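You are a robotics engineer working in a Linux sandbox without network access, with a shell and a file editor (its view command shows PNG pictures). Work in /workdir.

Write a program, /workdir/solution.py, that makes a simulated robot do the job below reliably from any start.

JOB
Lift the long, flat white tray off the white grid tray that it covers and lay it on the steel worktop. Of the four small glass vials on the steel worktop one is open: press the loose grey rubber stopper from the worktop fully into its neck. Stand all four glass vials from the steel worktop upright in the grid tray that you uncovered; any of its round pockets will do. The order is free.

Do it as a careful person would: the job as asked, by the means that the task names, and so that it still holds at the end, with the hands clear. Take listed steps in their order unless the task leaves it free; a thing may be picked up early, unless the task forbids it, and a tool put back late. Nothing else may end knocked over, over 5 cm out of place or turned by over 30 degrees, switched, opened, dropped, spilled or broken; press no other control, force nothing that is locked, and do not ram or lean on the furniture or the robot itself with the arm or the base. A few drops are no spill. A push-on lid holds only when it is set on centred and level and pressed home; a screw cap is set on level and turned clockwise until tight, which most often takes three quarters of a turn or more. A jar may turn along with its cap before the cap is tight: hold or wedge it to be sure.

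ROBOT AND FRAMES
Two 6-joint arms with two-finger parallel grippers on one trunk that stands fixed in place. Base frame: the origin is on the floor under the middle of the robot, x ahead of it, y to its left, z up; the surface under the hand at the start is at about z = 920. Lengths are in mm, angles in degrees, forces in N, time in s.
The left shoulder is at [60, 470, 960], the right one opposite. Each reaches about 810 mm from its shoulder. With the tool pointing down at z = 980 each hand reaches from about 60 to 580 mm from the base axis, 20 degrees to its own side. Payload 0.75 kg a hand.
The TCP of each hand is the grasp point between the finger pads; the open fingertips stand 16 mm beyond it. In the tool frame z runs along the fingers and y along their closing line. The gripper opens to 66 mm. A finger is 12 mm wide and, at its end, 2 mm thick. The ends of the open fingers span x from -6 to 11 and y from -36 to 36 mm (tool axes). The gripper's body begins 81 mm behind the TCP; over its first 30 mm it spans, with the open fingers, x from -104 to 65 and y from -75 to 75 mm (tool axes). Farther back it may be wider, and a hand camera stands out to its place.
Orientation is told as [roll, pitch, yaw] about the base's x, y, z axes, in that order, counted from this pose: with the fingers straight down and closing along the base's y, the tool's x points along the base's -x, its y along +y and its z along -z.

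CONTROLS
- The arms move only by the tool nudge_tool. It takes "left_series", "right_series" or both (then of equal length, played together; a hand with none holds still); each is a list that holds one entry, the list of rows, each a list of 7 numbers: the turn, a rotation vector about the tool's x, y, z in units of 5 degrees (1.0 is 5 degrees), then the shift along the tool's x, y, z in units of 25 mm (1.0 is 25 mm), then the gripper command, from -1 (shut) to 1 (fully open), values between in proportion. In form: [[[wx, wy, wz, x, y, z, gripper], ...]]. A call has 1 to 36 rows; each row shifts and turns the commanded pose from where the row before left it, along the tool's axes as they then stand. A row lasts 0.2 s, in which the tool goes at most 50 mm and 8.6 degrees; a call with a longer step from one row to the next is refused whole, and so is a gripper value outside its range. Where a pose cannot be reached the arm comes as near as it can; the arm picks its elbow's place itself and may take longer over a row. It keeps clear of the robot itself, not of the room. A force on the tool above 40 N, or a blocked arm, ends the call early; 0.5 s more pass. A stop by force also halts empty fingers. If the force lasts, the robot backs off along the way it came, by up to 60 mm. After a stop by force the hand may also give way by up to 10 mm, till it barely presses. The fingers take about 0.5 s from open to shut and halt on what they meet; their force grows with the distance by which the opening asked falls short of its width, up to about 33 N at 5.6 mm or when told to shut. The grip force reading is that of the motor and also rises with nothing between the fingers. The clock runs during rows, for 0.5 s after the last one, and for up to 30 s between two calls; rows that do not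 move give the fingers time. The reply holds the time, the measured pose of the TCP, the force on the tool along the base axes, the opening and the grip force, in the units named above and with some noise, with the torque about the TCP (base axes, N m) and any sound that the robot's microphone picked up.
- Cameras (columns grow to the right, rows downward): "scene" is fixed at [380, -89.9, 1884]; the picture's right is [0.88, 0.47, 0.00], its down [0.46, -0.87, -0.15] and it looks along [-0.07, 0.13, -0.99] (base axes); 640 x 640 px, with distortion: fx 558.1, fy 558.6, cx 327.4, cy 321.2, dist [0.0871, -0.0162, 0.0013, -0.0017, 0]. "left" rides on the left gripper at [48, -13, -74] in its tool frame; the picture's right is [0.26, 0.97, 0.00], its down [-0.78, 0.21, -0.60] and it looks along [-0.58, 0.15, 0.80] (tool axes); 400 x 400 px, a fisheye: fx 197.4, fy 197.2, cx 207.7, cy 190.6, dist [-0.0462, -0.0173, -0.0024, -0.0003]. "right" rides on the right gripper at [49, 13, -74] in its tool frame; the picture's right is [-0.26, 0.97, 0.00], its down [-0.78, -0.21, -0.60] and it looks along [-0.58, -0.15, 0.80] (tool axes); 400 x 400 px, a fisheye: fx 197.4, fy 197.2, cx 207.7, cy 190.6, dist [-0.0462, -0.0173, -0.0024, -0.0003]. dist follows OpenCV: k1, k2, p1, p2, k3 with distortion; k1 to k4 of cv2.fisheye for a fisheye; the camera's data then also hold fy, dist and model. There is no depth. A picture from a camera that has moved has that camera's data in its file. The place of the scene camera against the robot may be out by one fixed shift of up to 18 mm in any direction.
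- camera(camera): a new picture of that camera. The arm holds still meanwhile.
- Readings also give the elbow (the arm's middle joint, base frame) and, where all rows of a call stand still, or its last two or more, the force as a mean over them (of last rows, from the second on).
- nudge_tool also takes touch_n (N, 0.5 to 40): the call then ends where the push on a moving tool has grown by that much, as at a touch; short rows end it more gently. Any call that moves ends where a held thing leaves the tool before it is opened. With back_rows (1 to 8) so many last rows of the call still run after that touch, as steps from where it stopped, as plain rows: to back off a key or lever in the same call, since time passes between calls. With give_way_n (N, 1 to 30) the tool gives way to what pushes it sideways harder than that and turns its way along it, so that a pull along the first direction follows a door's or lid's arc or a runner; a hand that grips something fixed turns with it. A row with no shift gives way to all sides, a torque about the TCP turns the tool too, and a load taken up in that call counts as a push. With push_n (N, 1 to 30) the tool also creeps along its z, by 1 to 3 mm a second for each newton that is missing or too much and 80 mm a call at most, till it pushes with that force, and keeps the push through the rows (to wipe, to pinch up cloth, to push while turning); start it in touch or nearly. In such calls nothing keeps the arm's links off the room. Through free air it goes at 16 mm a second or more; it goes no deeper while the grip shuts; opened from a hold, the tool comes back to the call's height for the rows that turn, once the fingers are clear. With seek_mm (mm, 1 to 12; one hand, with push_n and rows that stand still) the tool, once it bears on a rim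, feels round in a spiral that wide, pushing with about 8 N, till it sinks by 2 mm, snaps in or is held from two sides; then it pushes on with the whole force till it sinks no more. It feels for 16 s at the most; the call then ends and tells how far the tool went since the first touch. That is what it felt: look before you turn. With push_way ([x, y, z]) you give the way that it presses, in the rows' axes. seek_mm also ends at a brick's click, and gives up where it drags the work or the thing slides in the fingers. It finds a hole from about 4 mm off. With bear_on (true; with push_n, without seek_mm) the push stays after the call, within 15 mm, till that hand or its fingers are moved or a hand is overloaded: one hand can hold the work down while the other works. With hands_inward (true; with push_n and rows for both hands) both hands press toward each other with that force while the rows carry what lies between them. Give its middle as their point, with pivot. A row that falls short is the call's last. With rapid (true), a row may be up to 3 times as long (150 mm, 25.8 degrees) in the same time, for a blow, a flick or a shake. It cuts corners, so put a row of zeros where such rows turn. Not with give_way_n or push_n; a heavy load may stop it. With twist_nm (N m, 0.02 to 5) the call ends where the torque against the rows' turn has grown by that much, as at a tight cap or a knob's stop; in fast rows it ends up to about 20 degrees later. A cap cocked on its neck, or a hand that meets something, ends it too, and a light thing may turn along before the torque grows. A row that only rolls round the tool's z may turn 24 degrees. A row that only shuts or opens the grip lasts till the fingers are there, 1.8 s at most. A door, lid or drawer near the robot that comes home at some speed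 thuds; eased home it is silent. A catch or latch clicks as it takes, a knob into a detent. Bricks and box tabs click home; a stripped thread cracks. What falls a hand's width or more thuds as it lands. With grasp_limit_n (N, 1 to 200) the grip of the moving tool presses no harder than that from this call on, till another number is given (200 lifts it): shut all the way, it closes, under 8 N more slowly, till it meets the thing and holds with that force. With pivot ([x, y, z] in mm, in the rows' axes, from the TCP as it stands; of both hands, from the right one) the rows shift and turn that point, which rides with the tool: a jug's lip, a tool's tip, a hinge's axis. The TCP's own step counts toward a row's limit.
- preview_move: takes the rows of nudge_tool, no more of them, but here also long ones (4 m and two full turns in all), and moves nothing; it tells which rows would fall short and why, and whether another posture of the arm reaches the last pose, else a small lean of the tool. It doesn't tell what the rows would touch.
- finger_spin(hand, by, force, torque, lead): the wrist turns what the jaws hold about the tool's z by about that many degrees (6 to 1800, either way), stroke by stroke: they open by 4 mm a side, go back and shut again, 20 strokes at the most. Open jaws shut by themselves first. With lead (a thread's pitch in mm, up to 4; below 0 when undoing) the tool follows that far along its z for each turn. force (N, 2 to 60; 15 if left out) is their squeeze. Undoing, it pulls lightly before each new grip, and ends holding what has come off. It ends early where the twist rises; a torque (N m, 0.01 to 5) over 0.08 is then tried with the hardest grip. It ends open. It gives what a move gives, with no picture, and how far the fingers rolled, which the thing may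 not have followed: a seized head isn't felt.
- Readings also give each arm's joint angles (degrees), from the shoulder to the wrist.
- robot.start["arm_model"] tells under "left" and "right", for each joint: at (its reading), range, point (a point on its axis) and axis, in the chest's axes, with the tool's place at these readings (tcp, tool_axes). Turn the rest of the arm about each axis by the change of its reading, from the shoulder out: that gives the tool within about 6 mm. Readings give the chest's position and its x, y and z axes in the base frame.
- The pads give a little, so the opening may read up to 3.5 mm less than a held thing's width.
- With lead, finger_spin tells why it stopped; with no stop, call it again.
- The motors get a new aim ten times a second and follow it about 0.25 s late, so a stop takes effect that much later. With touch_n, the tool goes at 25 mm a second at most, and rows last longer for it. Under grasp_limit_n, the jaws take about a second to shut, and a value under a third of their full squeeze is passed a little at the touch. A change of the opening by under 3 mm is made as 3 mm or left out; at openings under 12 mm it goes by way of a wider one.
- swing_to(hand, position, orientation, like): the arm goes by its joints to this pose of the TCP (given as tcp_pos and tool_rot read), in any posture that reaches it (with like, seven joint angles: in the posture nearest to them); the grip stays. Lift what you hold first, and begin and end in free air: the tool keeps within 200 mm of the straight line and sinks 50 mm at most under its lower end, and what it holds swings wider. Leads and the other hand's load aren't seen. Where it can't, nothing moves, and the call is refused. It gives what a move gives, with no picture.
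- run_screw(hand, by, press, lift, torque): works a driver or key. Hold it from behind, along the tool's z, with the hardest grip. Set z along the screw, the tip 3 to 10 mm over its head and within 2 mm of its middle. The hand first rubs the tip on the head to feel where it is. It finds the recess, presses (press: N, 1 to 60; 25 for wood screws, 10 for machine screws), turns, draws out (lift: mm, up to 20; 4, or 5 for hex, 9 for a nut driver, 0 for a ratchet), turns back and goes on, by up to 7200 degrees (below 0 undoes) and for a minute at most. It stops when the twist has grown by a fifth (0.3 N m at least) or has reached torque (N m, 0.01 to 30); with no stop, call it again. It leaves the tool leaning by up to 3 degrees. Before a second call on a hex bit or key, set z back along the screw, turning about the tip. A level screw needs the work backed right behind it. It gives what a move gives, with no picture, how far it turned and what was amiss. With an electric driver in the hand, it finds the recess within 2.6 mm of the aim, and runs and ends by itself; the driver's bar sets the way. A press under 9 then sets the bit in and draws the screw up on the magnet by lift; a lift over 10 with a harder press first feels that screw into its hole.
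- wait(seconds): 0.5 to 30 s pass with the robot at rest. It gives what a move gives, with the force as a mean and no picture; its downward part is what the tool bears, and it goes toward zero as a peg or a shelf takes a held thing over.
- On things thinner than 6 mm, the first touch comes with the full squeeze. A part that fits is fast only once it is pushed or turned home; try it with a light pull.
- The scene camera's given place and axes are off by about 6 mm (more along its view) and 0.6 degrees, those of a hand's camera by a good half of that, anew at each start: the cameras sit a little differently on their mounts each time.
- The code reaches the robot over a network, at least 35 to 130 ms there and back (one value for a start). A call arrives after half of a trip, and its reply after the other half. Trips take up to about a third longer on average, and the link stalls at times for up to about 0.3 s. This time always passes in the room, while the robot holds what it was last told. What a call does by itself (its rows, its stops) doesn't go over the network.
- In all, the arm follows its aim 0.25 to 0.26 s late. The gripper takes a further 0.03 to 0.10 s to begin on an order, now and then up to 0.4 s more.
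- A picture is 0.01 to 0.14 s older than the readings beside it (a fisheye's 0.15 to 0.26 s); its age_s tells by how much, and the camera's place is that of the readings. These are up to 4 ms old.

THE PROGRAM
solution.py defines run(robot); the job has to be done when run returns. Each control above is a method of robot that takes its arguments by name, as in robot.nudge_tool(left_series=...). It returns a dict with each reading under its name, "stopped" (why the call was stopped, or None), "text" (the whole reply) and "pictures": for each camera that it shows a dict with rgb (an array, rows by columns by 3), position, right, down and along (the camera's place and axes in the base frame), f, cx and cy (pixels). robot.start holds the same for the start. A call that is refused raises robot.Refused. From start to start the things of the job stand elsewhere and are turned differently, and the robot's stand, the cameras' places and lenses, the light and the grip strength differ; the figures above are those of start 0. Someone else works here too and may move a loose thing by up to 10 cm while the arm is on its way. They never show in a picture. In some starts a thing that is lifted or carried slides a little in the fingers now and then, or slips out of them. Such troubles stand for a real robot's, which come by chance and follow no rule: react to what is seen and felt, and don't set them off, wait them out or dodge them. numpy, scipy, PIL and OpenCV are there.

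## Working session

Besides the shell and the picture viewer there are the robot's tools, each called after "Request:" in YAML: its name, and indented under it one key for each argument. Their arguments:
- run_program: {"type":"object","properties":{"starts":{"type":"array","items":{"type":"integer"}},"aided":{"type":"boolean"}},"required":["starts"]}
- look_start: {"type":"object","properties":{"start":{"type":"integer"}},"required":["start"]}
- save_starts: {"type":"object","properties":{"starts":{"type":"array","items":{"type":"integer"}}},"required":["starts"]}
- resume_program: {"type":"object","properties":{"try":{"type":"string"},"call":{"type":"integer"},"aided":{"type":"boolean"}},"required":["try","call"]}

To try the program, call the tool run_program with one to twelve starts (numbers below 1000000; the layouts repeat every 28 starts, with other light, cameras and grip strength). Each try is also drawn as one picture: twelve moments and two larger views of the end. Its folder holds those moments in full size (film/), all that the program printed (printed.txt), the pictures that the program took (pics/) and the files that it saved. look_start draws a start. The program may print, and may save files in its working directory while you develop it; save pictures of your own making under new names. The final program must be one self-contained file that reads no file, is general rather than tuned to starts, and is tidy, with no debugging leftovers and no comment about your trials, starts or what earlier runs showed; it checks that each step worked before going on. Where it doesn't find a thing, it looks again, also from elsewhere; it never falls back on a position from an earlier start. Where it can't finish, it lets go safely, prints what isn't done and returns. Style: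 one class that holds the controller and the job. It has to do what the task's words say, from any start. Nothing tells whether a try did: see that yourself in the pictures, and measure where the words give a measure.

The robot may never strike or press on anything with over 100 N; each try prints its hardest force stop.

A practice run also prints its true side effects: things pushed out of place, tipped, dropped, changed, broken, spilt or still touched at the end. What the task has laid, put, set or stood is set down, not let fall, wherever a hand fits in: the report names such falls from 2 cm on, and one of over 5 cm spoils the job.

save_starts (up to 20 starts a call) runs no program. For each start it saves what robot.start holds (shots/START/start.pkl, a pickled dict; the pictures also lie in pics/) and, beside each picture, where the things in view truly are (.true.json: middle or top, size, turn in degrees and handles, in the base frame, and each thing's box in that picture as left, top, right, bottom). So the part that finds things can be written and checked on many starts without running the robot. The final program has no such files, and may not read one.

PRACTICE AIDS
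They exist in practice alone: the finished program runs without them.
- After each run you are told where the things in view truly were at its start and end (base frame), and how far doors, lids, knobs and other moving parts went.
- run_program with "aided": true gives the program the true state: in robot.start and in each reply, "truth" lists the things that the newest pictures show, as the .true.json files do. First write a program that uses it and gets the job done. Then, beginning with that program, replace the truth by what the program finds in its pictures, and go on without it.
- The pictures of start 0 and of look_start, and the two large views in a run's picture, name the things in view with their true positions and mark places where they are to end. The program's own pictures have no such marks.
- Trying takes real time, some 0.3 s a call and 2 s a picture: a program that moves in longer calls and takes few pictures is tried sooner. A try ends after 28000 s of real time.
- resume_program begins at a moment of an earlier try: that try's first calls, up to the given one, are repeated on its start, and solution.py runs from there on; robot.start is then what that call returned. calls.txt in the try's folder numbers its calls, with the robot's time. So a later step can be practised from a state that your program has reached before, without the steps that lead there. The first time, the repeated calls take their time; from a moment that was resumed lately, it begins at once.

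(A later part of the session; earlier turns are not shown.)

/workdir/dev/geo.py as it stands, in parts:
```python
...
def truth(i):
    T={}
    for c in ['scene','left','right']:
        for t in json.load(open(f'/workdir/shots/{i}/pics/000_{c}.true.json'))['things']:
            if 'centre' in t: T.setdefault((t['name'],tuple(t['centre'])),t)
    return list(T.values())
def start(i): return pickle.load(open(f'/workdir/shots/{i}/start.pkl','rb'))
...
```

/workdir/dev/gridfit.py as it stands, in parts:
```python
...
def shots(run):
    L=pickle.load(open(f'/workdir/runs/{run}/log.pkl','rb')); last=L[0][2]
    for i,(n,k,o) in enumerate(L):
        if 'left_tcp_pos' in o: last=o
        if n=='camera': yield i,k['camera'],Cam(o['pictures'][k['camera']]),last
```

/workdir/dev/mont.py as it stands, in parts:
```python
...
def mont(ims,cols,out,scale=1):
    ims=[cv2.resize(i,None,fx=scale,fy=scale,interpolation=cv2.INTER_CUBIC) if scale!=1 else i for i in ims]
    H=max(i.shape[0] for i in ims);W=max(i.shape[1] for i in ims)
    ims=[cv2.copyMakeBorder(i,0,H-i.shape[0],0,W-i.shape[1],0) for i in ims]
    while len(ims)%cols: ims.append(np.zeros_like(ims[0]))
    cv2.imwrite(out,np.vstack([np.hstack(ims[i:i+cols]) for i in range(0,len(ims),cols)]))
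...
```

```bash
cd /workdir; cat dev/geo.py dev/gridfit.py dev/harness.py dev/mont.py; cat /tmp/exp.py
```

```text
import pickle,json,cv2,numpy as np
from scipy.spatial.transform import Rotation as Rot
from scipy.optimize import least_squares
from scipy.ndimage import map_coordinates
R0=np.diag([-1.,1,-1])
def rpy(r,p,y): return Rot.from_euler('xyz',[r,p,y],degrees=True).as_matrix()@R0
def rv(v): return Rot.from_rotvec(v).as_matrix()
def ortho(M):
    u,_,vt=np.linalg.svd(M); return u@vt
class Cam:
    def __init__(s,p):
        s.rgb=p['rgb']; s.p=np.array(p['position'],float); s.R=ortho(np.array([p['right'],p['down'],p['along']],float).T)
        s.fx,s.fy,s.cx,s.cy=p['f'],p.get('fy',p['f']),p['cx'],p['cy']; s.k=np.array(p['dist'],float); s.fish=p['model']=='fisheye'
    def pix(s,Q):
        x,y,z=Q[...,0],Q[...,1],Q[...,2]; k=s.k
        if s.fish:
            r=np.hypot(x,y)+1e-12; t=np.arctan2(r,z); t2=t*t
            m=t*(1+t2*(k[0]+t2*(k[1]+t2*(k[2]+t2*k[3]))))/r; u,v=x*m,y*m
        else:
            x=x/z;y=y/z;r2=x*x+y*y; m=1+r2*(k[0]+r2*(k[1]+r2*k[4]))
            u=x*m+2*k[2]*x*y+k[3]*(r2+2*x*x); v=y*m+k[2]*(r2+2*y*y)+2*k[3]*x*y
        return np.stack([s.fx*u+s.cx,s.fy*v+s.cy],-1)
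    def proj(s,P): return s.pix((np.asarray(P,float)-s.p)@s.R)
    def rayc(s,uv):
        uv=np.asarray(uv,float); a=(uv[...,0]-s.cx)/s.fx; b=(uv[...,1]-s.cy)/s.fy; k=s.k
        if s.fish:
            d=np.hypot(a,b)+1e-12; t=d.copy()
            for _ in range(20): t2=t*t; t=d/(1+t2*(k[0]+t2*(k[1]+t2*(k[2]+t2*k[3]))))
            return np.stack([a/d*np.sin(t),b/d*np.sin(t),np.cos(t)],-1)
        x,y=a.copy(),b.copy()
        for _ in range(20):
            r2=x*x+y*y; m=1+r2*(k[0]+r2*(k[1]+r2*k[4]))
            x,y=(a-2*k[2]*x*y-k[3]*(r2+2*x*x))/m,(b-k[2]*(r2+2*y*y)-2*k[3]*x*y)/m
        d=np.stack([x,y,np.ones_like(x)],-1); return d/np.linalg.norm(d,axis=-1,keepdims=True)
    def ray(s,uv): return s.rayc(uv)@s.R.T
    def hit(s,uv,z):
        d=s.ray(uv); return s.p+d*((z-s.p[2])/d[...,2])[...,None]
    def top(s,x0,x1,y0,y1,z,res=1.):
        X,Y=np.meshgrid(np.arange(x0,x1,res),np.arange(y0,y1,res),indexing='ij')
        uv=s.proj(np.stack([X,Y,np.full_like(X,z)],-1).astype(float)).astype(np.float32)
        return cv2.remap(s.rgb,uv[...,0],uv[...,1],cv2.INTER_CUBIC)
def truth(i):
    T={}
    for c in ['scene','left','right']:
        for t in json.load(open(f'/workdir/shots/{i}/pics/000_{c}.true.json'))['things']:
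            if 'centre' in t: T.setdefault((t['name'],tuple(t['centre'])),t)
    return list(T.values())
def start(i): return pickle.load(open(f'/workdir/shots/{i}/start.pkl','rb'))
class Arm:
    IDX=[0,1,3,4,5,6]
    def __init__(s,st,h):
        m=st['arm_model'][h]; I=s.IDX
        s.q0=np.radians(np.array(m['at'])[I]); s.pt=np.array(m['point'])[I]; s.ax=np.array(m['axis'])[I]; s.ax/=np.linalg.norm(s.ax,axis=1)[:,None]
        s.tcp=np.array(m['tcp']); s.Rt=ortho(np.array(m['tool_axes']).T); s.o=np.array([0,0,960.])
    def fk(s,q,full=False):
        R=np.eye(3); t=np.zeros(3); P=[];A=[]
        for j in range(6):
            P.append(R@s.pt[j]+t+s.o); A.append(R@s.ax[j])
            Q=rv(s.ax[j]*(q[j]-s.q0[j])); t=t+R@(s.pt[j]-Q@s.pt[j]); R=R@Q
        p=R@s.tcp+t+s.o
        if full: return p,R@s.Rt,np.array(P),np.array(A)
        return p,R@s.Rt
    def jac(s,q):
        p,R,P,A=s.fk(q,True); return np.vstack([np.cross(A,p-P).T,A.T])
    def ik(s,p,R,q):
        q=q.copy()
        for i in range(30):
            p0,Ra=s.fk(q); e=np.r_[p-p0,Rot.from_matrix(R@Ra.T).as_rotvec()]
            if np.abs(e[:3]).max()<1e-3: break
            d=np.linalg.solve(s.jac(q),e); q+=d*min(1,0.3/np.abs(d).max())
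        return q
def rq(o,h): return np.radians(np.array(o[h+'_joint angles'])[Arm.IDX])
def rpose(o,h): return np.array(o[h+'_tcp_pos'],float),rpy(*o[h+'_tool_rot'])
from geo import *
import copy
PX,PY,PR=36.4,32.5,13.9
def pockets(px=PX,py=PY): return np.array([[i*px,j*py,0] for i in range(-2,3) for j in np.arange(-2.5,3)])
def gray(c): return c.rgb.astype(np.float32).mean(2)
def samp(g,uv,order=1):
    sh=uv.shape[:-1]; uv=uv.reshape(-1,2)
    return map_coordinates(g,[uv[:,1],uv[:,0]],order=order,cval=np.nan).reshape(sh)
def moved(c,x,piv):
    d=copy.copy(c); Q=rv(x[:3]); d.R=Q@c.R; d.p=piv+Q@(c.p-piv)+x[3:6]; return d
def coarse(c,G,piv,span=7):
    g=cv2.GaussianBlur(gray(c),(0,0),1.0); g[g<55]=np.nan
    P=pockets()+G; a=np.arange(4)*np.pi/2+np.pi/4
    ins=P[:,None]+6*np.c_[np.cos(a),np.sin(a),0*a]; out=P[:,None]+np.c_[np.sign(np.cos(a))*PX/2,np.sign(np.sin(a))*PY/2,0*a]*0.85
    pts=np.concatenate([ins,out],1)
    r=np.radians(np.arange(-span,span+.1,1.)); H=np.stack(np.meshgrid(r,r,r,indexing='ij'),-1).reshape(-1,3)
    Q=Rot.from_rotvec(H).as_matrix()
    loc=np.einsum('hji,pkj->hpki',Q,pts-piv)+piv
    v=samp(g,c.proj(loc))
    d=(v[...,4:].min(-1)-v[...,:4].max(-1))/255
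    s=np.nansum(np.clip(d,-0.1,0.2),1)
    i=s.argmax(); return moved(c,np.r_[H[i],0,0,0],piv),s[i]
def edges(c,g,P,r,reach,n=20):
    a=np.arange(n)*2*np.pi/n; u=np.c_[np.cos(a),np.sin(a),0*a]; t=np.c_[-u[:,1],u[:,0],0*a]
    X=(P[:,None]+r*u).reshape(-1,3); U=np.tile(u,(len(P),1)); T=np.tile(t,(len(P),1))
    p=c.proj(X); tv=c.proj(X+0.1*T)-p; nv=np.c_[tv[:,1],-tv[:,0]]; nv/=np.linalg.norm(nv,axis=1)[:,None]
    nv*=np.sign(((c.proj(X+0.1*U)-p)*nv).sum(1))[:,None]
    s=np.arange(-reach-1,reach+1.01,0.25); pr=samp(g,p[:,None]+s[:,None]*nv[:,None])
    d=pr[:,4:]-pr[:,:-4]; s=s[2:-2]; ok=np.isfinite(d).all(1); d=np.nan_to_num(d)
    k=d[:,2:-2].argmax(1)+2; I=np.arange(len(d)); a0,b0,c0=d[I,k-2],d[I,k],d[I,k+2]
    off=s[k]+0.5*np.clip(0.5*(a0-c0)/(a0-2*b0+c0-1e-6),-1,1)
    ok&=(b0>8)&(np.nan_to_num(pr).min(1)>50)&(b0>=a0)&(b0>=c0)
    return np.repeat(np.arange(len(P)),n)[ok],U[ok],(p+off[:,None]*nv)[ok],nv[ok]
def refine(c,G,piv,P=None,r=PR):
    g=cv2.GaussianBlur(gray(c),(0,0),0.6); P=(pockets() if P is None else P)+G
    for reach in [4,3,2,1.5,1.5]:
        I,U,uv,nv=edges(c,g,P,r,reach); X=P[I]+r*U
        if len(I)<30: return None
        f=lambda x:((moved(c,x,piv).proj(X)-uv)*nv).sum(1)+x[6]
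        o=least_squares(f,np.zeros(7),loss='cauchy',f_scale=reach/5,x_scale=[.01]*3+[1]*4)
        c=moved(c,o.x,piv)
    e=f(np.r_[np.zeros(6),o.x[6]])
    return c,dict(n=len(e),inl=int((abs(e)<0.4).sum()),mad=np.median(abs(e)),bias=o.x[6],I=I,U=U,uv=uv,nv=nv,e=e)
def shots(run):
    L=pickle.load(open(f'/workdir/runs/{run}/log.pkl','rb')); last=L[0][2]
    for i,(n,k,o) in enumerate(L):
        if 'left_tcp_pos' in o: last=o
        if n=='camera': yield i,k['camera'],Cam(o['pictures'][k['camera']]),last


import pickle, time, traceback
class Logged:
    def __init__(s, robot):
        s.r = robot; s.start = robot.start; s.Refused = robot.Refused; s.log = [('start', {}, dict(robot.start))]
    def __getattr__(s, name):
        def f(**k):
            o = getattr(s.r, name)(**k); s.log.append((name, k, dict(o))); return o
        return f
    def save(s): pickle.dump(s.log, open('log.pkl', 'wb'))
def run(robot):
    np.set_printoptions(precision=2, suppress=True, linewidth=220, sign=' ')
    r = Logged(robot)
    try: experiment(r)
    finally: r.save()
import sys,pickle,cv2,numpy as np
def mont(ims,cols,out,scale=1):
    ims=[cv2.resize(i,None,fx=scale,fy=scale,interpolation=cv2.INTER_CUBIC) if scale!=1 else i for i in ims]
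    H=max(i.shape[0] for i in ims);W=max(i.shape[1] for i in ims)
    ims=[cv2.copyMakeBorder(i,0,H-i.shape[0],0,W-i.shape[1],0) for i in ims]
    while len(ims)%cols: ims.append(np.zeros_like(ims[0]))
    cv2.imwrite(out,np.vstack([np.hstack(ims[i:i+cols]) for i in range(0,len(ims),cols)]))
if __name__=='__main__':
    L=pickle.load(open(sys.argv[1]+'/log.pkl','rb'))
    cols=int(sys.argv[2]); sc=float(sys.argv[3]); crop=None
    ims=[]
    for a in sys.argv[4:]:
        if ':' in a: crop=[int(v) for v in a.split(':')]; continue
        for c,p in L[int(a)][2]['pictures'].items():
            im=p['rgb'][:,:,::-1].copy()
            if crop: im=im[crop[1]:crop[3],crop[0]:crop[2]].copy()
            im=cv2.resize(im,None,fx=sc,fy=sc,interpolation=cv2.INTER_CUBIC)
            cv2.putText(im,a,(5,20),0,0.6,(0,255,255),2); ims.append(im)
    mont(ims,cols,'v/a.png')
def experiment(robot):
    J=VialJob(robot); a=J.arms['right']; l=J.arms['left']
    robot_start=dict(robot.start)
    for b in (a,l):
        p=J.where(b); J.relax(b); print('relax moved',(J.where(b)-p)[:3,3])
    J.move(l,J.tool_pose([250,400,1120],-20,0))
    rng=np.random.default_rng(0)
    def rad(P): return np.degrees(np.arctan2(P[1]+470,P[0]-60))
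    for k in range(8):
        while True:
            P=np.array([rng.uniform(300,560),rng.uniform(-300,50),1075.]); th=rng.uniform(0,32); T=J.tool_pose(P,rad(P),th)
            q=J.inverse(a,T,J.read_angles(a))
            if q is not None and np.degrees(q[2])>38: break
        for d in ([0,0,0],[0,0,-30],rng.uniform(-4,4,3)*[1,1,0]+[0,0,-30],[0,0,-40],[0,0,-10]):
            G=J.shifted(T,d); J.move(a,G,speed=28 if d[2]==0 else 8)
            print(k,np.round(P),round(th),np.round(d),'err',(J.where(a)-G)[:3,3],np.degrees(J.read_angles(a)-J.inverse(a,G,q))[:5])
    print(np.degrees(a.slack))
    P=[400,-330,1040]; a.grip=-1; J.move(a,J.tool_pose(P,rad(P),0)); P[2]=950; J.move(a,J.tool_pose(P,rad(P),0),speed=8)
    q=J.read_angles(a); base=a.aim.copy()
    for i in range(1,13):
        J.send(a,[base+np.radians([0,i-.5,0,0,0,0]),base+np.radians([0,i,0,0,0,0])]+[base+np.radians([0,i,0,0,0,0])]*2); o=J.reading
        print('sh',i,o['right_tcp_pos'],np.degrees(a.aim-J.read_angles(a)),o['right_wrist_force'],o['right_wrist_torque'],o['stopped'])
        if o['stopped']: break
    J.relax(a); J.move(a,J.tool_pose(P,rad(P),0),speed=8)
    for n in (5,10,20,30):
        o=J.reading=robot.nudge_tool(right_series=[[[0,0,0,0,0,0,-1]]*12],push_n=n)
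        print('push',n,o['right_tcp_pos'],o['right_tool_rot'],o['right_wrist_force'],o['stopped'],[t for t in o['text'].split('\n') if ': [' not in t and 'gripper' not in t])
    J.relax(a); print(J.reading['right_tcp_pos'],J.reading['right_wrist_force'])
```

```bash
cd /workdir; cat /tmp/t4.py; echo ------; cat /tmp/t2.py; ls runs/006_start3 runs/005_start3; cat runs/006_start3/calls.txt | head -80
```

```text
import sys,time; sys.path.insert(0,'dev')
from gridfit import *
from mont import mont
from scipy.sparse import lil_matrix
np.set_printoptions(precision=2,suppress=True,linewidth=200,sign=' ')
V=[]
def add(key,h,c,o):
    p,R=rpose(o,h); c=copy.copy(c); c.p=R.T@(c.p-p); c.R=R.T@c.R
    V.append(dict(key=(key,h),c=c,w=o[h+'_gripper_width'],g=cv2.GaussianBlur(gray(c),(0,0),0.6)))
for i in range(28):
    st=start(i)
    for h in ['left','right']: add(i,h,Cam(st['pictures'][h]),st)
for i,h,c,o in shots('006_start3'):
    if h!='scene' and (o[h+'_gripper_width']<60 and o[h+'_gripper_width']>10 or i in(9,17,78,102)): add(3,h,c,o)
for i,h,c,o in shots('003_start3'):
    if h!='scene' and o[h+'_gripper_width']>10: add(3,h,c,o)
for i,h,c,o in shots('004_start3'):
    if i in (19,28,32): add(3,h,c,o)
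keys=sorted({v['key'] for v in V})
# m: far edge x0,slope,y0 ; tip z ; outer edge x0,xs,y0,ys
m0=np.array([1.5,0.19,0.0,16.,9.5,-0.36,1.5,-0.22,-0.03])
def pts(m,w,sg):
    z=np.linspace(12,-30,15); far=np.c_[m[0]+m[1]*(z-16),m[2]+m[8]*(z-16),z]
    x=m[0]+m[1]*(m[3]-16)+np.linspace(2,6,4); tip=np.c_[x,np.full_like(x,m[2]),np.full_like(x,m[3])]
    z=np.linspace(14,-6,11); out=np.c_[m[4]+m[5]*(z-16),m[6]+m[7]*(z-16),z]
    P=np.vstack([far,tip,out]); P[:,1]=sg*(P[:,1]+w/2)
    T=np.vstack([np.tile([m[1],0,1],(15,1)),np.tile([1,0,0],(4,1)),np.tile([m[5],sg*m[7],1],(11,1))])
    return P,T
def camv(v,x):
    c=copy.copy(v['c']); c.p=c.p+x[:3]; c.R=rv(np.radians(x[3:]))@c.R; return c
def find(v,m,x,reach):
    c=camv(v,x); r=[]
    for sg in (-1,1):
        P,T=pts(m,v['w'],sg); p=c.proj(P); tv=c.proj(P+.1*T)-p; nv=np.c_[tv[:,1],-tv[:,0]]; nv/=np.linalg.norm(nv,axis=1)[:,None]
        mid=c.proj(np.array([8,sg*(v['w']/2+2),0.])); far=c.proj(P*[1,1,1]+np.vstack([np.tile([-1,0,0],(15,1)),np.tile([0,0,1],(4,1)),np.tile([1,sg,0],(11,1))])*.1)
        nv*=np.sign(((far-p)*nv).sum(1))[:,None]
        s=np.arange(-reach-1,reach+1.01,0.25); pr=np.nan_to_num(samp(v['g'],p[:,None]+s[:,None]*nv[:,None]))
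        pr=(pr/255)**1.0*255
        d=pr[:,4:]-pr[:,:-4]; s=s[2:-2]; dd=d*(pr[:,:-4]<130)
        k=dd[:,2:-2].argmax(1)+2; I=np.arange(len(d)); a0,b0,c0=d[I,k-2],d[I,k],d[I,k+2]
        off=s[k]+0.5*np.clip(0.5*(a0-c0)/(a0-2*b0+c0-1e-6),-1,1)
        ok=(b0>18)&(b0>=a0)&(b0>=c0)
        if (c.p[1]*sg>0) and v['w']<30: ok[:19]=False
        r.append((sg,ok,p+off[:,None]*nv,nv))
    v['e']=r
X=np.zeros((len(keys),6)); m=m0.copy()
def res(v,m,x):
    c=camv(v,x); return np.concatenate([(((c.proj(pts(m,v['w'],sg)[0])-uv)*nv).sum(1))*ok for sg,ok,uv,nv in v['e']])
for v in V: v['k']=keys.index(v['key'])
for it,reach in enumerate([12,8,4,3,2,2]):
    for v in V: find(v,m,X[v['k']],reach)
    def f(y):
        m=y[:9]; X=y[9:].reshape(-1,6)
        return np.r_[np.concatenate([res(v,m,X[v['k']]) for v in V]),(X/[3,3,3,.25,.25,.25]).ravel()*0.5,(m-m0)*np.array([.01,.01,.01,30 if it<2 else .01,.01,.01,.01,.01,.01])]
    sp=lil_matrix((len(V)*60+X.size+9,9+X.size)); sp[:len(V)*60,:9]=1; sp[-9:,:9]=1
    for i,v in enumerate(V): sp[i*60:i*60+60,9+6*v['k']:15+6*v['k']]=1
    for i in range(X.size): sp[len(V)*60+i,9+i]=1
    o=least_squares(f,np.r_[m,X.ravel()],jac_sparsity=sp,loss='soft_l1',f_scale=reach/6,x_scale='jac',max_nfev=25)
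    m=o.x[:9]; X=o.x[9:].reshape(-1,6); e=o.fun[:len(V)*60]; print(reach,m.round(3).tolist(),'mad',np.median(abs(e[e!=0])),(e!=0).mean())
for h in ['left','right']:
    Y=X[[k[1]==h for k in keys]]; print(h,Y.mean(0),Y.std(0),abs(Y).max(0),'s3',X[keys.index((3,h))])
ims=[]
for v in [V[0],V[1],V[11],V[58],V[62],V[-2]]:
    c=camv(v,X[v['k']]); g=(np.clip(c.rgb[:,:,::-1]/255.,0,1)**0.5*255).astype(np.uint8)
    im=cv2.resize(g[110:280,100:330],None,fx=2.5,fy=2.5,interpolation=cv2.INTER_CUBIC)
    for sg in (-1,1):
        for u in c.proj(pts(m,v['w'],sg)[0]): cv2.circle(im,tuple(np.round((u-[100,110]+.5)*2.5-.5).astype(int)),1,(0,0,255),-1)
    ims.append(im)
mont(ims,3,'v/a.png')

print(X[:16].round(1)); pickle.dump((keys,X),open('/tmp/mounts.pkl','wb'))------
import sys,time; sys.path.insert(0,'dev')
from gridfit import *
np.set_printoptions(precision=2,suppress=True,linewidth=200,sign=' ')
D=pickle.load(open('/tmp/fit6.pkl','rb')); st=start(3); G=np.array([430,50,948.])
S=[]
for i,h,c,c2,o,info in D:
    A=Arm(st,h); p,R=rpose(o,h); q=A.ik(p,R,rq(o,h)); _,_,P,AX=A.fk(q,True)
    k=abs(info['e'])<0.6; k[::2]=False
    # gravity lever terms about each joint
    lev=np.array([[np.cross(m-P[j],[0,0,-1.])@AX[j] for m in [(P[1]+P[2])/2,(P[2]+P[4])/2,(P[4]*.6+p*.4)]] for j in range(6)])
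    W=np.array([[0,0,0],[.8,1.0,1.0],[0,1.0,1.0],[0,0,1.0],[0,0,1.0],[0,0,0]])
    S.append(dict(i=i,h=h,c=c,c2=c2,p=p,R=R,P=P,AX=AX,q=q,tau=(lev*W).sum(1)/100,I=info['I'][k],U=info['U'][k],uv=info['uv'][k],nv=info['nv'][k],F=np.array(o[h+'_wrist_force'])))
def camof(s,x):
    dq=np.radians(x[:6]+x[12:18]*s['tau']); c=copy.copy(s['c'])
    c.p=c.p+s['R']@x[6:9]; c.R=s['R']@rv(np.radians(x[9:12]))@s['R'].T@c.R
    for j in range(5,-1,-1):
        Q=rv(s['AX'][j]*dq[j]); c.p=s['P'][j]+Q@(c.p-s['P'][j]); c.R=Q@c.R
    Q=rv(np.radians(x[21:24])); c.p=Q@(c.p-G)+G+x[18:21]; c.R=Q@c.R
    return c
def run(free,label):
    def unpack(y):
        X=np.zeros((2,24)); X[:,free]=y[4:].reshape(2,-1); return X
    def f(y):
        X=unpack(y); P=pockets(y[0],y[1])+G; r=[]
        for s in S:
            c=camof(s,X[int(s['h']=='right')])
            r.append(((c.proj(P[s['I']]+y[2]*s['U'])-s['uv'])*s['nv']).sum(1)+y[3])
        return np.r_[np.concatenate(r),y[4:]*0.05]
    o=least_squares(f,np.r_[PX,PY,PR,0,np.zeros(2*len(free))],loss='soft_l1',f_scale=0.5,max_nfev=15)
    X=unpack(o.x); print(label,'rms',np.sqrt((o.fun**2).mean()),o.x[:4]); 
    for k,h in enumerate(['left','right']):
        print(h,'dq',X[k,:6],'cam',X[k,6:12],'sag',X[k,12:18],'base',X[k,18:])
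        E=[]
        for s in S:
            if s['h']!=h: continue
            c=camof(s,X[k]); c2=s['c2']; t=s['c'].R.T@(s['p']-s['c'].p)
            E.append(np.r_[c2.p+c2.R@t-c.p-c.R@t,np.degrees(Rot.from_matrix(c2.R@c.R.T).as_rotvec())])
        print('   per-picture dev',np.std(E,0),np.abs(E).max(0))
run(list(range(12)),'offsets+mount')
run(list(range(12))+[13,14,15,16],'+sag')
run(list(range(12))+[18,19,20],'+shift')
run(list(range(12))+[13,14,15,16,18,19,20,21,22,23],'+all')
runs/005_start3:
calls.txt
film
film.png
log.pkl
pics
printed.txt
solution.py

runs/006_start3:
calls.txt
film
film.png
log.pkl
pics
printed.txt
solution.py
1 2.6 s nudge_tool
2 6.0 s nudge_tool
3 8.0 s nudge_tool
4 10.2 s nudge_tool
5 12.8 s nudge_tool
6 12.8 s camera
7 12.9 s camera
8 14.6 s nudge_tool
9 14.6 s camera
10 17.4 s nudge_tool
11 17.5 s camera
12 17.6 s camera
13 17.7 s camera
14 19.3 s wait
15 24.3 s nudge_tool
16 24.4 s camera
17 24.5 s camera
18 27.9 s nudge_tool
19 28.0 s camera
20 29.6 s nudge_tool
21 31.6 s nudge_tool
22 34.0 s nudge_tool
23 35.4 s nudge_tool
24 35.5 s camera
25 37.5 s nudge_tool
26 37.6 s camera
27 39.8 s nudge_tool
28 39.9 s camera
29 42.3 s nudge_tool
30 42.4 s camera
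31 44.2 s nudge_tool
32 44.3 s camera
33 46.3 s nudge_tool
34 46.4 s camera
35 48.6 s nudge_tool
36 48.7 s camera
37 50.4 s nudge_tool
38 50.4 s camera
39 53.0 s nudge_tool
40 53.2 s camera
41 55.0 s nudge_tool
42 55.1 s camera
43 57.3 s nudge_tool
44 57.4 s camera
45 60.0 s nudge_tool
46 60.1 s camera
47 62.3 s nudge_tool
48 62.4 s camera
49 64.6 s nudge_tool
50 64.7 s camera
51 67.1 s nudge_tool
52 67.2 s camera
53 68.8 s nudge_tool
54 68.9 s camera
55 70.9 s nudge_tool
56 71.0 s camera
57 73.0 s nudge_tool
58 73.1 s camera
59 74.7 s nudge_tool
60 74.8 s camera
61 77.0 s nudge_tool
62 77.1 s camera
63 80.3 s nudge_tool
64 80.4 s camera
65 83.0 s nudge_tool
66 83.1 s camera
67 85.5 s nudge_tool
68 85.6 s camera
69 87.6 s nudge_tool
70 87.7 s camera
71 89.1 s nudge_tool
72 89.2 s camera
73 91.8 s nudge_tool
74 91.8 s camera
75 93.5 s nudge_tool
76 93.5 s camera
77 95.2 s nudge_tool
78 95.2 s camera
79 96.7 s nudge_tool
80 96.8 s camera
```

View /workdir/start0/pics/000_scene.png

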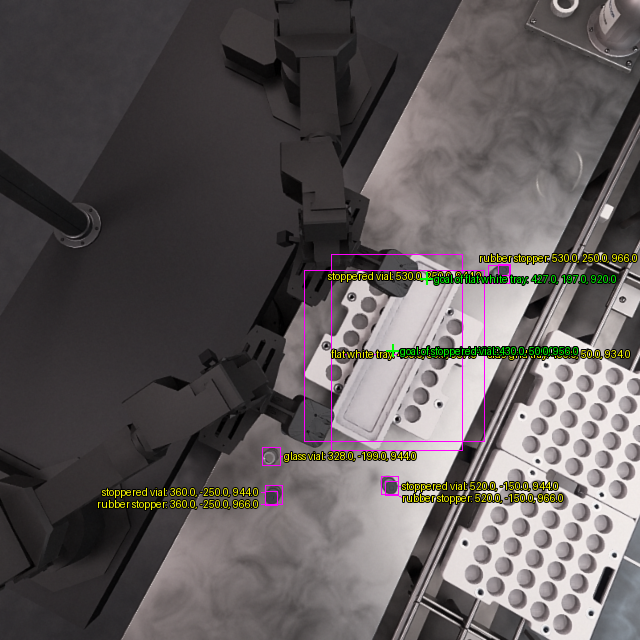

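```bash
cd /workdir; python3 - <<'E'
import sys; sys.path.insert(0,'dev')
from gridfit import *
for run in ['003_start3','004_start3','005_start3','006_start3','007_start3']:
    print(run)
    for i,h,c,o in shots(run):
        if h=='scene': print(i,'scene',end=' | '); continue
        print(i,h[0],np.round(o[h+'_tcp_pos']).astype(int).tolist(),round(o[h+'_tool_rot'][1]),end=' | ')
    print()
E
```

```text
003_start3
43 r [330, -149, 1051] 0 | 45 r [337, -151, 1006] 0 | 47 r [428, -102, 1004] 0 | 49 r [414, -46, 1006] 0 | 51 r [414, -46, 1006] 0 | 53 r [488, -121, 1009] 0 | 55 r [442, -211, 999] 1 | 57 r [439, -214, 1009] 0 | 59 r [440, -214, 1009] 0 | 60 scene | 
004_start3
4 r [296, -34, 1095] -54 | 6 r [297, -32, 1096] -54 | 8 r [297, -32, 1096] -54 | 19 l [390, 51, 1029] -14 | 28 l [389, 50, 991] -15 | 30 r [302, -81, 1017] -46 | 32 l [389, 49, 972] -16 | 33 r [302, -81, 1017] -46 | 
005_start3
6 l [394, 50, 976] -15 | 7 r [297, -85, 1018] -46 | 9 l [394, 50, 976] -15 | 11 l [393, 51, 997] -14 | 12 r [297, -85, 1018] -46 | 13 scene | 16 l [330, 427, 992] -16 | 17 scene | 19 l [328, 430, 962] -16 | 22 scene | 
006_start3
3 scene | 5 r [400, -198, 1052] -35 | 7 r [464, -81, 1044] -27 | 9 r [313, -42, 1030] -8 | 11 r [348, -62, 1096] -33 | 13 r [406, -11, 1052] -36 | 15 r [313, -100, 1075] -20 | 17 r [287, -83, 1069] -3 | 19 r [480, -92, 1044] -29 | 21 r [410, -141, 1023] -28 | 23 r [297, -169, 1092] -32 | 25 r [469, -200, 1043] -17 | 27 r [386, -95, 1013] -22 | 29 r [474, -182, 1088] -10 | 31 r [333, -161, 1020] -27 | 33 r [353, -126, 1050] -15 | 35 r [451, -113, 1057] -30 | 37 r [350, -140, 1062] -3 | 39 r [380, -114, 1063] -21 | 41 r [307, 9, 1060] -12 | 43 r [511, -142, 1076] -25 | 45 r [403, 6, 1042] -19 | 47 r [353, -138, 1054] -4 | 49 r [442, -83, 1063] -15 |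 51 r [436, -38, 1051] -17 | 53 r [331, -178, 1019] -10 | 55 r [343, -171, 1071] -28 | 57 r [366, -145, 1034] -17 | 59 r [375, -147, 1062] -29 | 61 r [407, -106, 1037] -8 | 63 r [411, -51, 1082] -32 | 65 r [410, -51, 1081] -33 | 67 r [410, -51, 1080] -33 | 69 r [410, -51, 1081] -34 | 71 r [410, -50, 1082] -34 | 73 r [409, -51, 1082] -33 | 75 r [410, -52, 1082] -33 | 78 l [341, 115, 1085] -3 | 80 l [450, 83, 1029] -9 | 82 l [423, 69, 1041] -22 | 84 l [432, 299, 1079] -15 | 86 l [402, 281, 1084] -11 | 88 l [389, 227, 1038] -5 | 90 l [442, 266, 1058] -12 | 92 l [426, 271, 1067] -32 | 94 l [478, 173, 1086] -13 | 96 l [335, 58, 1017] -23 | 98 l [490, 262, 1051] -33 | 100 l [467, 145, 1050] -8 | 102 l [308, 37, 1087] -3 | 104 l [399, 201, 1055] -32 | 106 l [415, 207, 1070] -35 | 108 l [414, 41, 1046] -32 | 110 l [285, 109, 1019] -29 | 112 l [369, 134, 1070] -1 | 114 l [392, 115, 1066] -9 | 116 l [439, 280, 1086] -27 | 118 l [427, 60, 1055] -23 | 120 l [390, 251, 1079] -19 | 122 l [325, 187, 1052] -4 | 124 l [438, 86, 1045] -16 | 126 l [436, 129, 1076] -3 | 128 l [424, 204, 1068] -30 | 130 l [373, 191, 1093] -25 | 132 l [346, 215, 1108] -7 | 134 l [441, 168, 1092] -25 | 136 l [311, 82, 1023] -28 | 138 l [310, 81, 1022] -29 | 140 l [311, 81, 1023] -29 | 142 l [312, 83, 1023] -29 | 144 l [311, 82, 1023] -29 | 146 l [311, 82, 1024] -29 | 148 l [312, 83, 1024] -29 | 
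007_start3Traceback (most recent call last):
  File "<stdin>", line 5, in <module>
  File "/workdir/dev/gridfit.py", line 45, in shots
    L=pickle.load(open(f'/workdir/runs/{run}/log.pkl','rb')); last=L[0][2]
                  ~~~~^^^^^^^^^^^^^^^^^^^^^^^^^^^^^^^^^^^^^
FileNotFoundError: [Errno 2] No such file or directory: '/workdir/runs/007_start3/log.pkl'
```

```bash
cd /workdir; python3 dev/mont.py runs/003_start3 3 1.3 43 45 47 53 55 57
```

```text
(no output)
```

View /workdir/v/a.png

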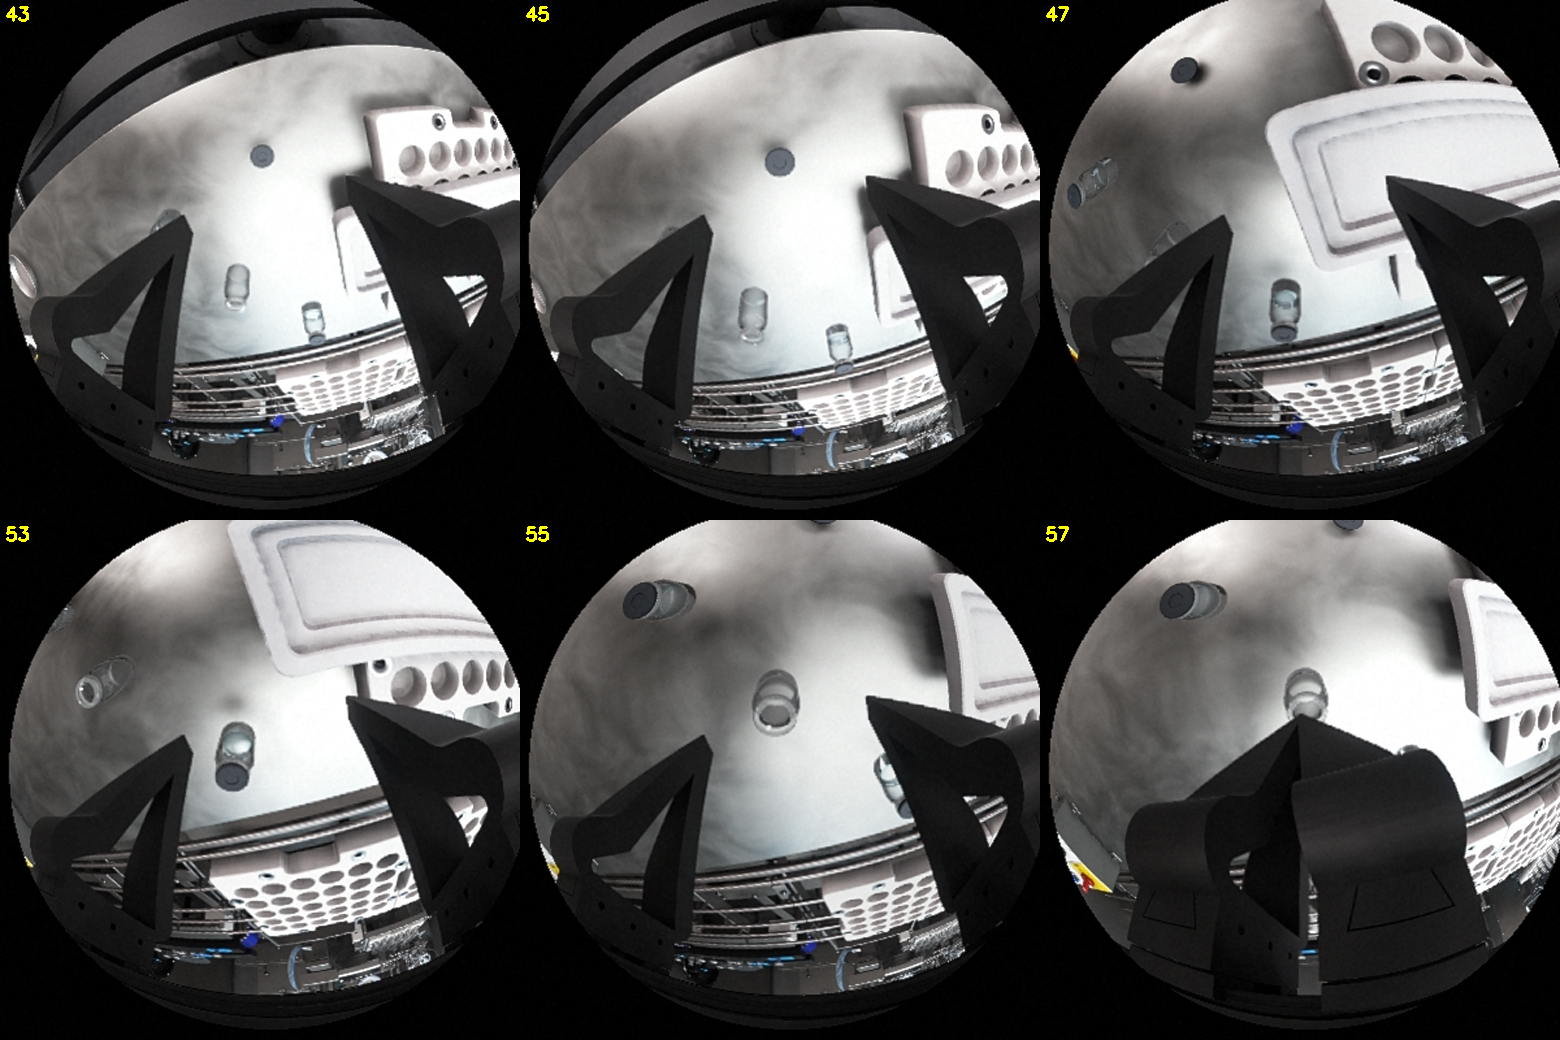

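```bash
cd /workdir; python3 - <<'E'
import sys; sys.path.insert(0,'dev')
from gridfit import *
from mont import mont
P=np.array([start(i)['pictures']['scene']['position'] for i in range(28)]); print(P.min(0),P.max(0)); print(np.round(P[:28]).astype(int).tolist())
print([round(start(i)['pictures']['scene']['f']) for i in range(28)])
for t in truth(3): print(t)
ims=[]
S={i:c for i,h,c,o in shots('003_start3')}
for i,(u,v) in [(55,(196,142)),(55,(105,60)),(53,(180,182)),(53,(80,125)),(45,(180,243)),(45,(200,124)),(47,(187,238)),(47,(110,55))]:
    im=S[i].rgb[v-35:v+35,u-35:u+35,::-1]; ims.append(cv2.resize(im,None,fx=5,fy=5,interpolation=cv2.INTER_CUBIC))
mont(ims,4,'v/a.png')
E
```

```text
[ 295.8 -302.6 1822.9] [ 600.2  332.7 2193.4]
[[380, -90, 1884], [473, 122, 1875], [590, 143, 1851], [530, 102, 1854], [346, 54, 1894], [513, -211, 1842], [453, 6, 1875], [398, 274, 1862], [339, 30, 1901], [528, -58, 1862], [534, -223, 1825], [557, 108, 1855], [452, -161, 1860], [356, 156, 1899], [600, 333, 2007], [340, -303, 2193], [492, -24, 1872], [348, 128, 1882], [582, -184, 1841], [442, 77, 1866], [567, 146, 1839], [296, -200, 1860], [404, -180, 1861], [548, -129, 1834], [569, -154, 1839], [600, -138, 1823], [334, -137, 1872], [581, -94, 1847]]
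[558, 564, 584, 625, 508, 525, 623, 649, 561, 534, 541, 621, 536, 628, 768, 855, 569, 613, 541, 533, 608, 664, 569, 500, 528, 522, 704, 515]
{'name': 'flat white tray', 'centre': [430.0, 50.0, 957.0], 'size': [322.0, 94.0, 18.0], 'yaw': -90.0, 'tilt': 0, 'foot_top_z': [948.0, 966.0], 'box': [210, 365, 445, 515]}
{'name': 'glass vial', 'centre': [440.0, -212.0, 944.0], 'size': [25.0, 25.0, 48.0], 'yaw': 170.0, 'tilt': 0, 'foot_top_z': [920.0, 968.0], 'box': [149, 365, 172, 387]}
{'name': 'side grid tray', 'centre': [430.0, 50.0, 934.0], 'size': [220.0, 232.0, 28.0], 'yaw': -90.0, 'tilt': 0, 'foot_top_z': [920.0, 948.0], 'box': [223, 339, 426, 550]}
{'name': 'stoppered vial', 'centre': [530.0, 250.0, 944.0], 'size': [25.0, 25.0, 48.0], 'yaw': -90.0, 'tilt': 0, 'foot_top_z': [920.0, 968.0], 'box': [423, 557, 445, 579]}
{'name': 'stoppered vial', 'centre': [520.0, -150.0, 944.0], 'size': [25.0, 25.0, 48.0], 'yaw': -90.0, 'tilt': 0, 'foot_top_z': [920.0, 968.0], 'box': [164, 433, 185, 453]}
{'name': 'stoppered vial', 'centre': [360.0, -250.0, 944.0], 'size': [25.0, 25.0, 48.0], 'yaw': -90.0, 'tilt': 0, 'foot_top_z': [920.0, 968.0], 'box': [153, 310, 174, 329]}
{'name': 'rubber stopper', 'centre': [360.0, -250.0, 966.0], 'size': [19.0, 19.0, 10.0], 'yaw': -90.0, 'tilt': 0, 'foot_top_z': [961.0, 971.0], 'box': [151, 306, 164, 319]}
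{'name': 'rubber stopper', 'centre': [330.0, -150.0, 925.0], 'size': [19.0, 19.0, 10.0], 'yaw': -90.0, 'tilt': 0, 'foot_top_z': [920.0, 930.0], 'box': [226, 321, 239, 334]}
{'name': 'rubber stopper', 'centre': [520.0, -150.0, 966.0], 'size': [19.0, 19.0, 10.0], 'yaw': -90.0, 'tilt': 0, 'foot_top_z': [961.0, 971.0], 'box': [161, 434, 175, 448]}
{'name': 'rubber stopper', 'centre': [530.0, 250.0, 966.0], 'size': [19.0, 19.0, 10.0], 'yaw': -90.0, 'tilt': 0, 'foot_top_z': [961.0, 971.0], 'box': [430, 562, 445, 578]}
```

View /workdir/v/a.png

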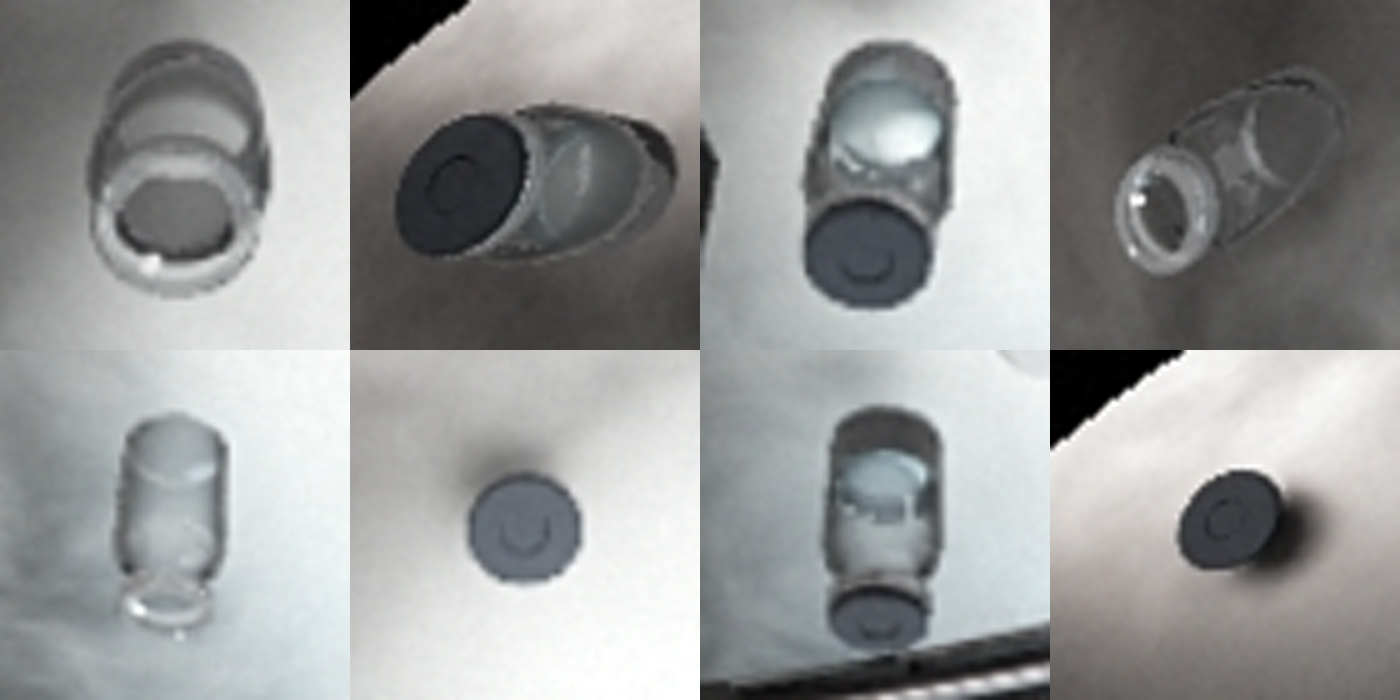

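```bash
cd /workdir; ls runs/008_start3 runs/007_start3; sed -n '/^def experiment/,$p' runs/008_start3/solution.py | head -80; wc -l runs/008_start3/printed.txt; tail -n 45 runs/008_start3/printed.txt | cut -c1-200
```

```text
runs/007_start3:
calls.txt
film
film.png
pics
printed.txt
rec.pkl
solution.py

runs/008_start3:
calls.txt
film
film.png
pics
printed.txt
solution.py
46 runs/008_start3/printed.txt
swing 0.9000000000000004 [ 2.4  1.2  8. ] [-0.2  -0.08 -1.13  0.23  0.21 -0.3 ] 0.3
swing 0.8999999999999995 [-1.6 -0.5 15.3] [ 0.12 -1.66  0.14 -0.07 -0.38  0.19] 0.3
0 0 z0 -11.8 [ 1.34  1.08  0.91  0.1 ] descent [  2.2   0.6 -15.8]
0 0 z0 -7.0 [ 0.58  0.36] descent [ -0.9   0.8 -17.9]
0 0 z0 -28.4 [ 2.12  2.15  1.34  0.72  0.22] descent [  1.7   0.8 -12.6]
0 0 z0 -29.0 [ 0.85  0.22] descent [  0.9  -0.1 -11.8]
0 0 z0 -28.0 [ 3.44  2.33  0.8   0.86  0.85  0.99  0.45  0.2 ] descent [ -0.4   0.8 -11.8]
0 1 z0 -6.5 [ 1.94  3.33  0.91  0.5   1.17  1.2   1.44  0.14] descent [  0.9   0.6 -19.5]
0 1 z0 -12.3 [ 2.69  2.91  2.    0.45  1.2   0.42  0.78  0.42  0.51] descent [  0.4   0.5 -18.4]
0 1 z0 -9.3 [ 2.94  4.66  1.33  1.75  0.58  0.2 ] descent [  0.5   0.5 -21.6]
0 1 z0 -27.8 [ 4.44  2.73  1.34  1.63  0.72  1.26  0.36] descent [  0.7   0.9 -15.7]
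0 1 z0 -11.4 [ 2.3   1.9   0.42  0.86  1.12  0.2 ] descent [  1.7   1.8 -22.6]
0 2 z0 -6.0 [ 2.62  1.46  0.86  0.5   1.17  0.6   0.14] descent [  1.5   1.4 -22.9]
0 2 z0 -28.3 [ 4.78  5.39  0.5   0.86  0.98  0.28] descent [  1.5   0.  -15.3]
0 2 z0 -16.3 [ 4.97  4.15  1.    1.5   0.78  0.36] descent [  1.6   0.5 -20.5]
0 2 z0 -29.5 [ 5.83  5.13  0.92  0.64  0.71  0.85  0.32] descent [  1.6   0.4 -15.5]
0 2 z0 -29.5 [ 5.38  1.62  0.61  0.41  1.92  1.12  1.02  0.92  1.61] descent [  0.9   0.3 -16. ]
0 3 z0 -22.6 [ 5.19  1.75  0.81  1.1   1.32  0.41  0.41  0.32] descent [  0.7   0.  -14.9]
0 3 z0 -21.4 [ 4.43  1.5   1.    1.53  1.08  0.85  1.77  1.66  1.12] descent [  0.2   1.3 -18.8]
0 3 z0 -15.2 [ 4.65  0.58  0.22] descent [  1.2   1.5 -23.2]
0 3 z0 -28.6 [ 5.55  1.75  0.64  0.64  0.82  0.92  0.81  0.73  0.54] descent [  1.5   1.4 -11.9]
0 3 z0 -29.6 [ 4.85  1.21  1.2   1.6   0.57  0.78  0.32] descent [  1.7   0.5 -11.3]
swing 0.8000000000000114 [-1.1 -3.4 16.9] [-0.23 -2.3  -0.    0.09  0.3  -0.28] 0.3
swing 0.8999999999999773 [  2.1   0.3  12.3] [-0.2  -0.99 -0.96  0.02  0.25 -0.34] 0.6
swing 0.9000000000000341 [-2.  -0.3 14.7] [ 0.13 -2.04  0.05  0.1  -0.1   0.08] 0.3
1 0 z0 -4.5 [ 1.02  0.3 ] descent [  0.    1.  -12.1]
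1 0 z0 -5.7 [ 1.94  2.    0.91  0.54  0.14] descent [ -1.8  -0.2 -12.5]
1 0 z0 -17.6 [ 1.73  1.28  0.94  1.    0.54  0.82  1.03  1.14  0.51] descent [  0.6  -1.1 -11.9]
1 0 z0 -6.6 [ 1.08  0.57  0.63  0.61  0.41  0.64  0.4 ] descent [ -1.3  -0.8 -11.8]
1 0 z0 -13.1 [ 1.7   0.5   0.5   0.72  1.03  0.76  0.71  0.22] descent [  0.6  -0.9 -10.2]
1 1 z0 -9.7 [ 1.33  1.7   0.61  0.22] descent [ -0.3   0.3 -11.4]
1 1 z0 -8.3 [ 2.33  0.45  0.2 ] descent [  0.2   0.3 -13.2]
1 1 z0 -5.3 [ 1.99  1.8   1.    0.22] descent [  0.3   0.3 -12.5]
1 1 z0 -17.7 [ 1.35  0.5   0.1 ] descent [  0.6  -0.3 -15.1]
1 1 z0 -6.1 [ 2.52  0.67  0.14] descent [ -0.1  -0.1 -14.4]
1 2 z0 -5.1 [ 2.73  2.01  0.42  0.72  1.82  1.02  0.4   0.94  0.89] descent [  0.1   0.8 -14. ]
1 2 z0 -6.1 [ 1.8   0.58  0.54  0.71  0.41  1.43  0.41  0.32] descent [  0.    0.1 -15.2]
1 2 z0 -8.4 [ 2.95  2.76  1.08  0.32] descent [  0.5   0.  -13.5]
1 2 z0 -16.8 [ 1.94  1.1   0.54  0.45  0.22] descent [  0.1  -0.3 -16.2]
1 2 z0 -6.3 [ 2.2   1.63  1.71  1.3   0.67  1.56  0.32] descent [  1.4   0.  -14.3]
1 3 z0 -20.5 [ 3.49  1.58  1.46  1.43  1.22  0.91  0.92  0.85  0.81] descent [  0.3  -0.7 -15.3]
1 3 z0 -18.7 [ 3.91  2.26  1.03  1.32  1.2   1.    0.94  0.89  0.63] descent [ -0.4   1.2 -14.1]
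1 3 z0 -7.5 [ 1.87  0.85  0.91  1.99  1.63  0.98  1.22  1.2   1.39] descent [ -0.9  -0.2 -14. ]
1 3 z0 -20.4 [ 1.66  0.91  0.82  0.57  0.73  0.82  1.    0.9   0.7 ] descent [  1.    1.1 -16.1]
1 3 z0 -21.4 [ 3.11  0.5   0.36] descent [ -0.7  -0.7 -15.8]
```

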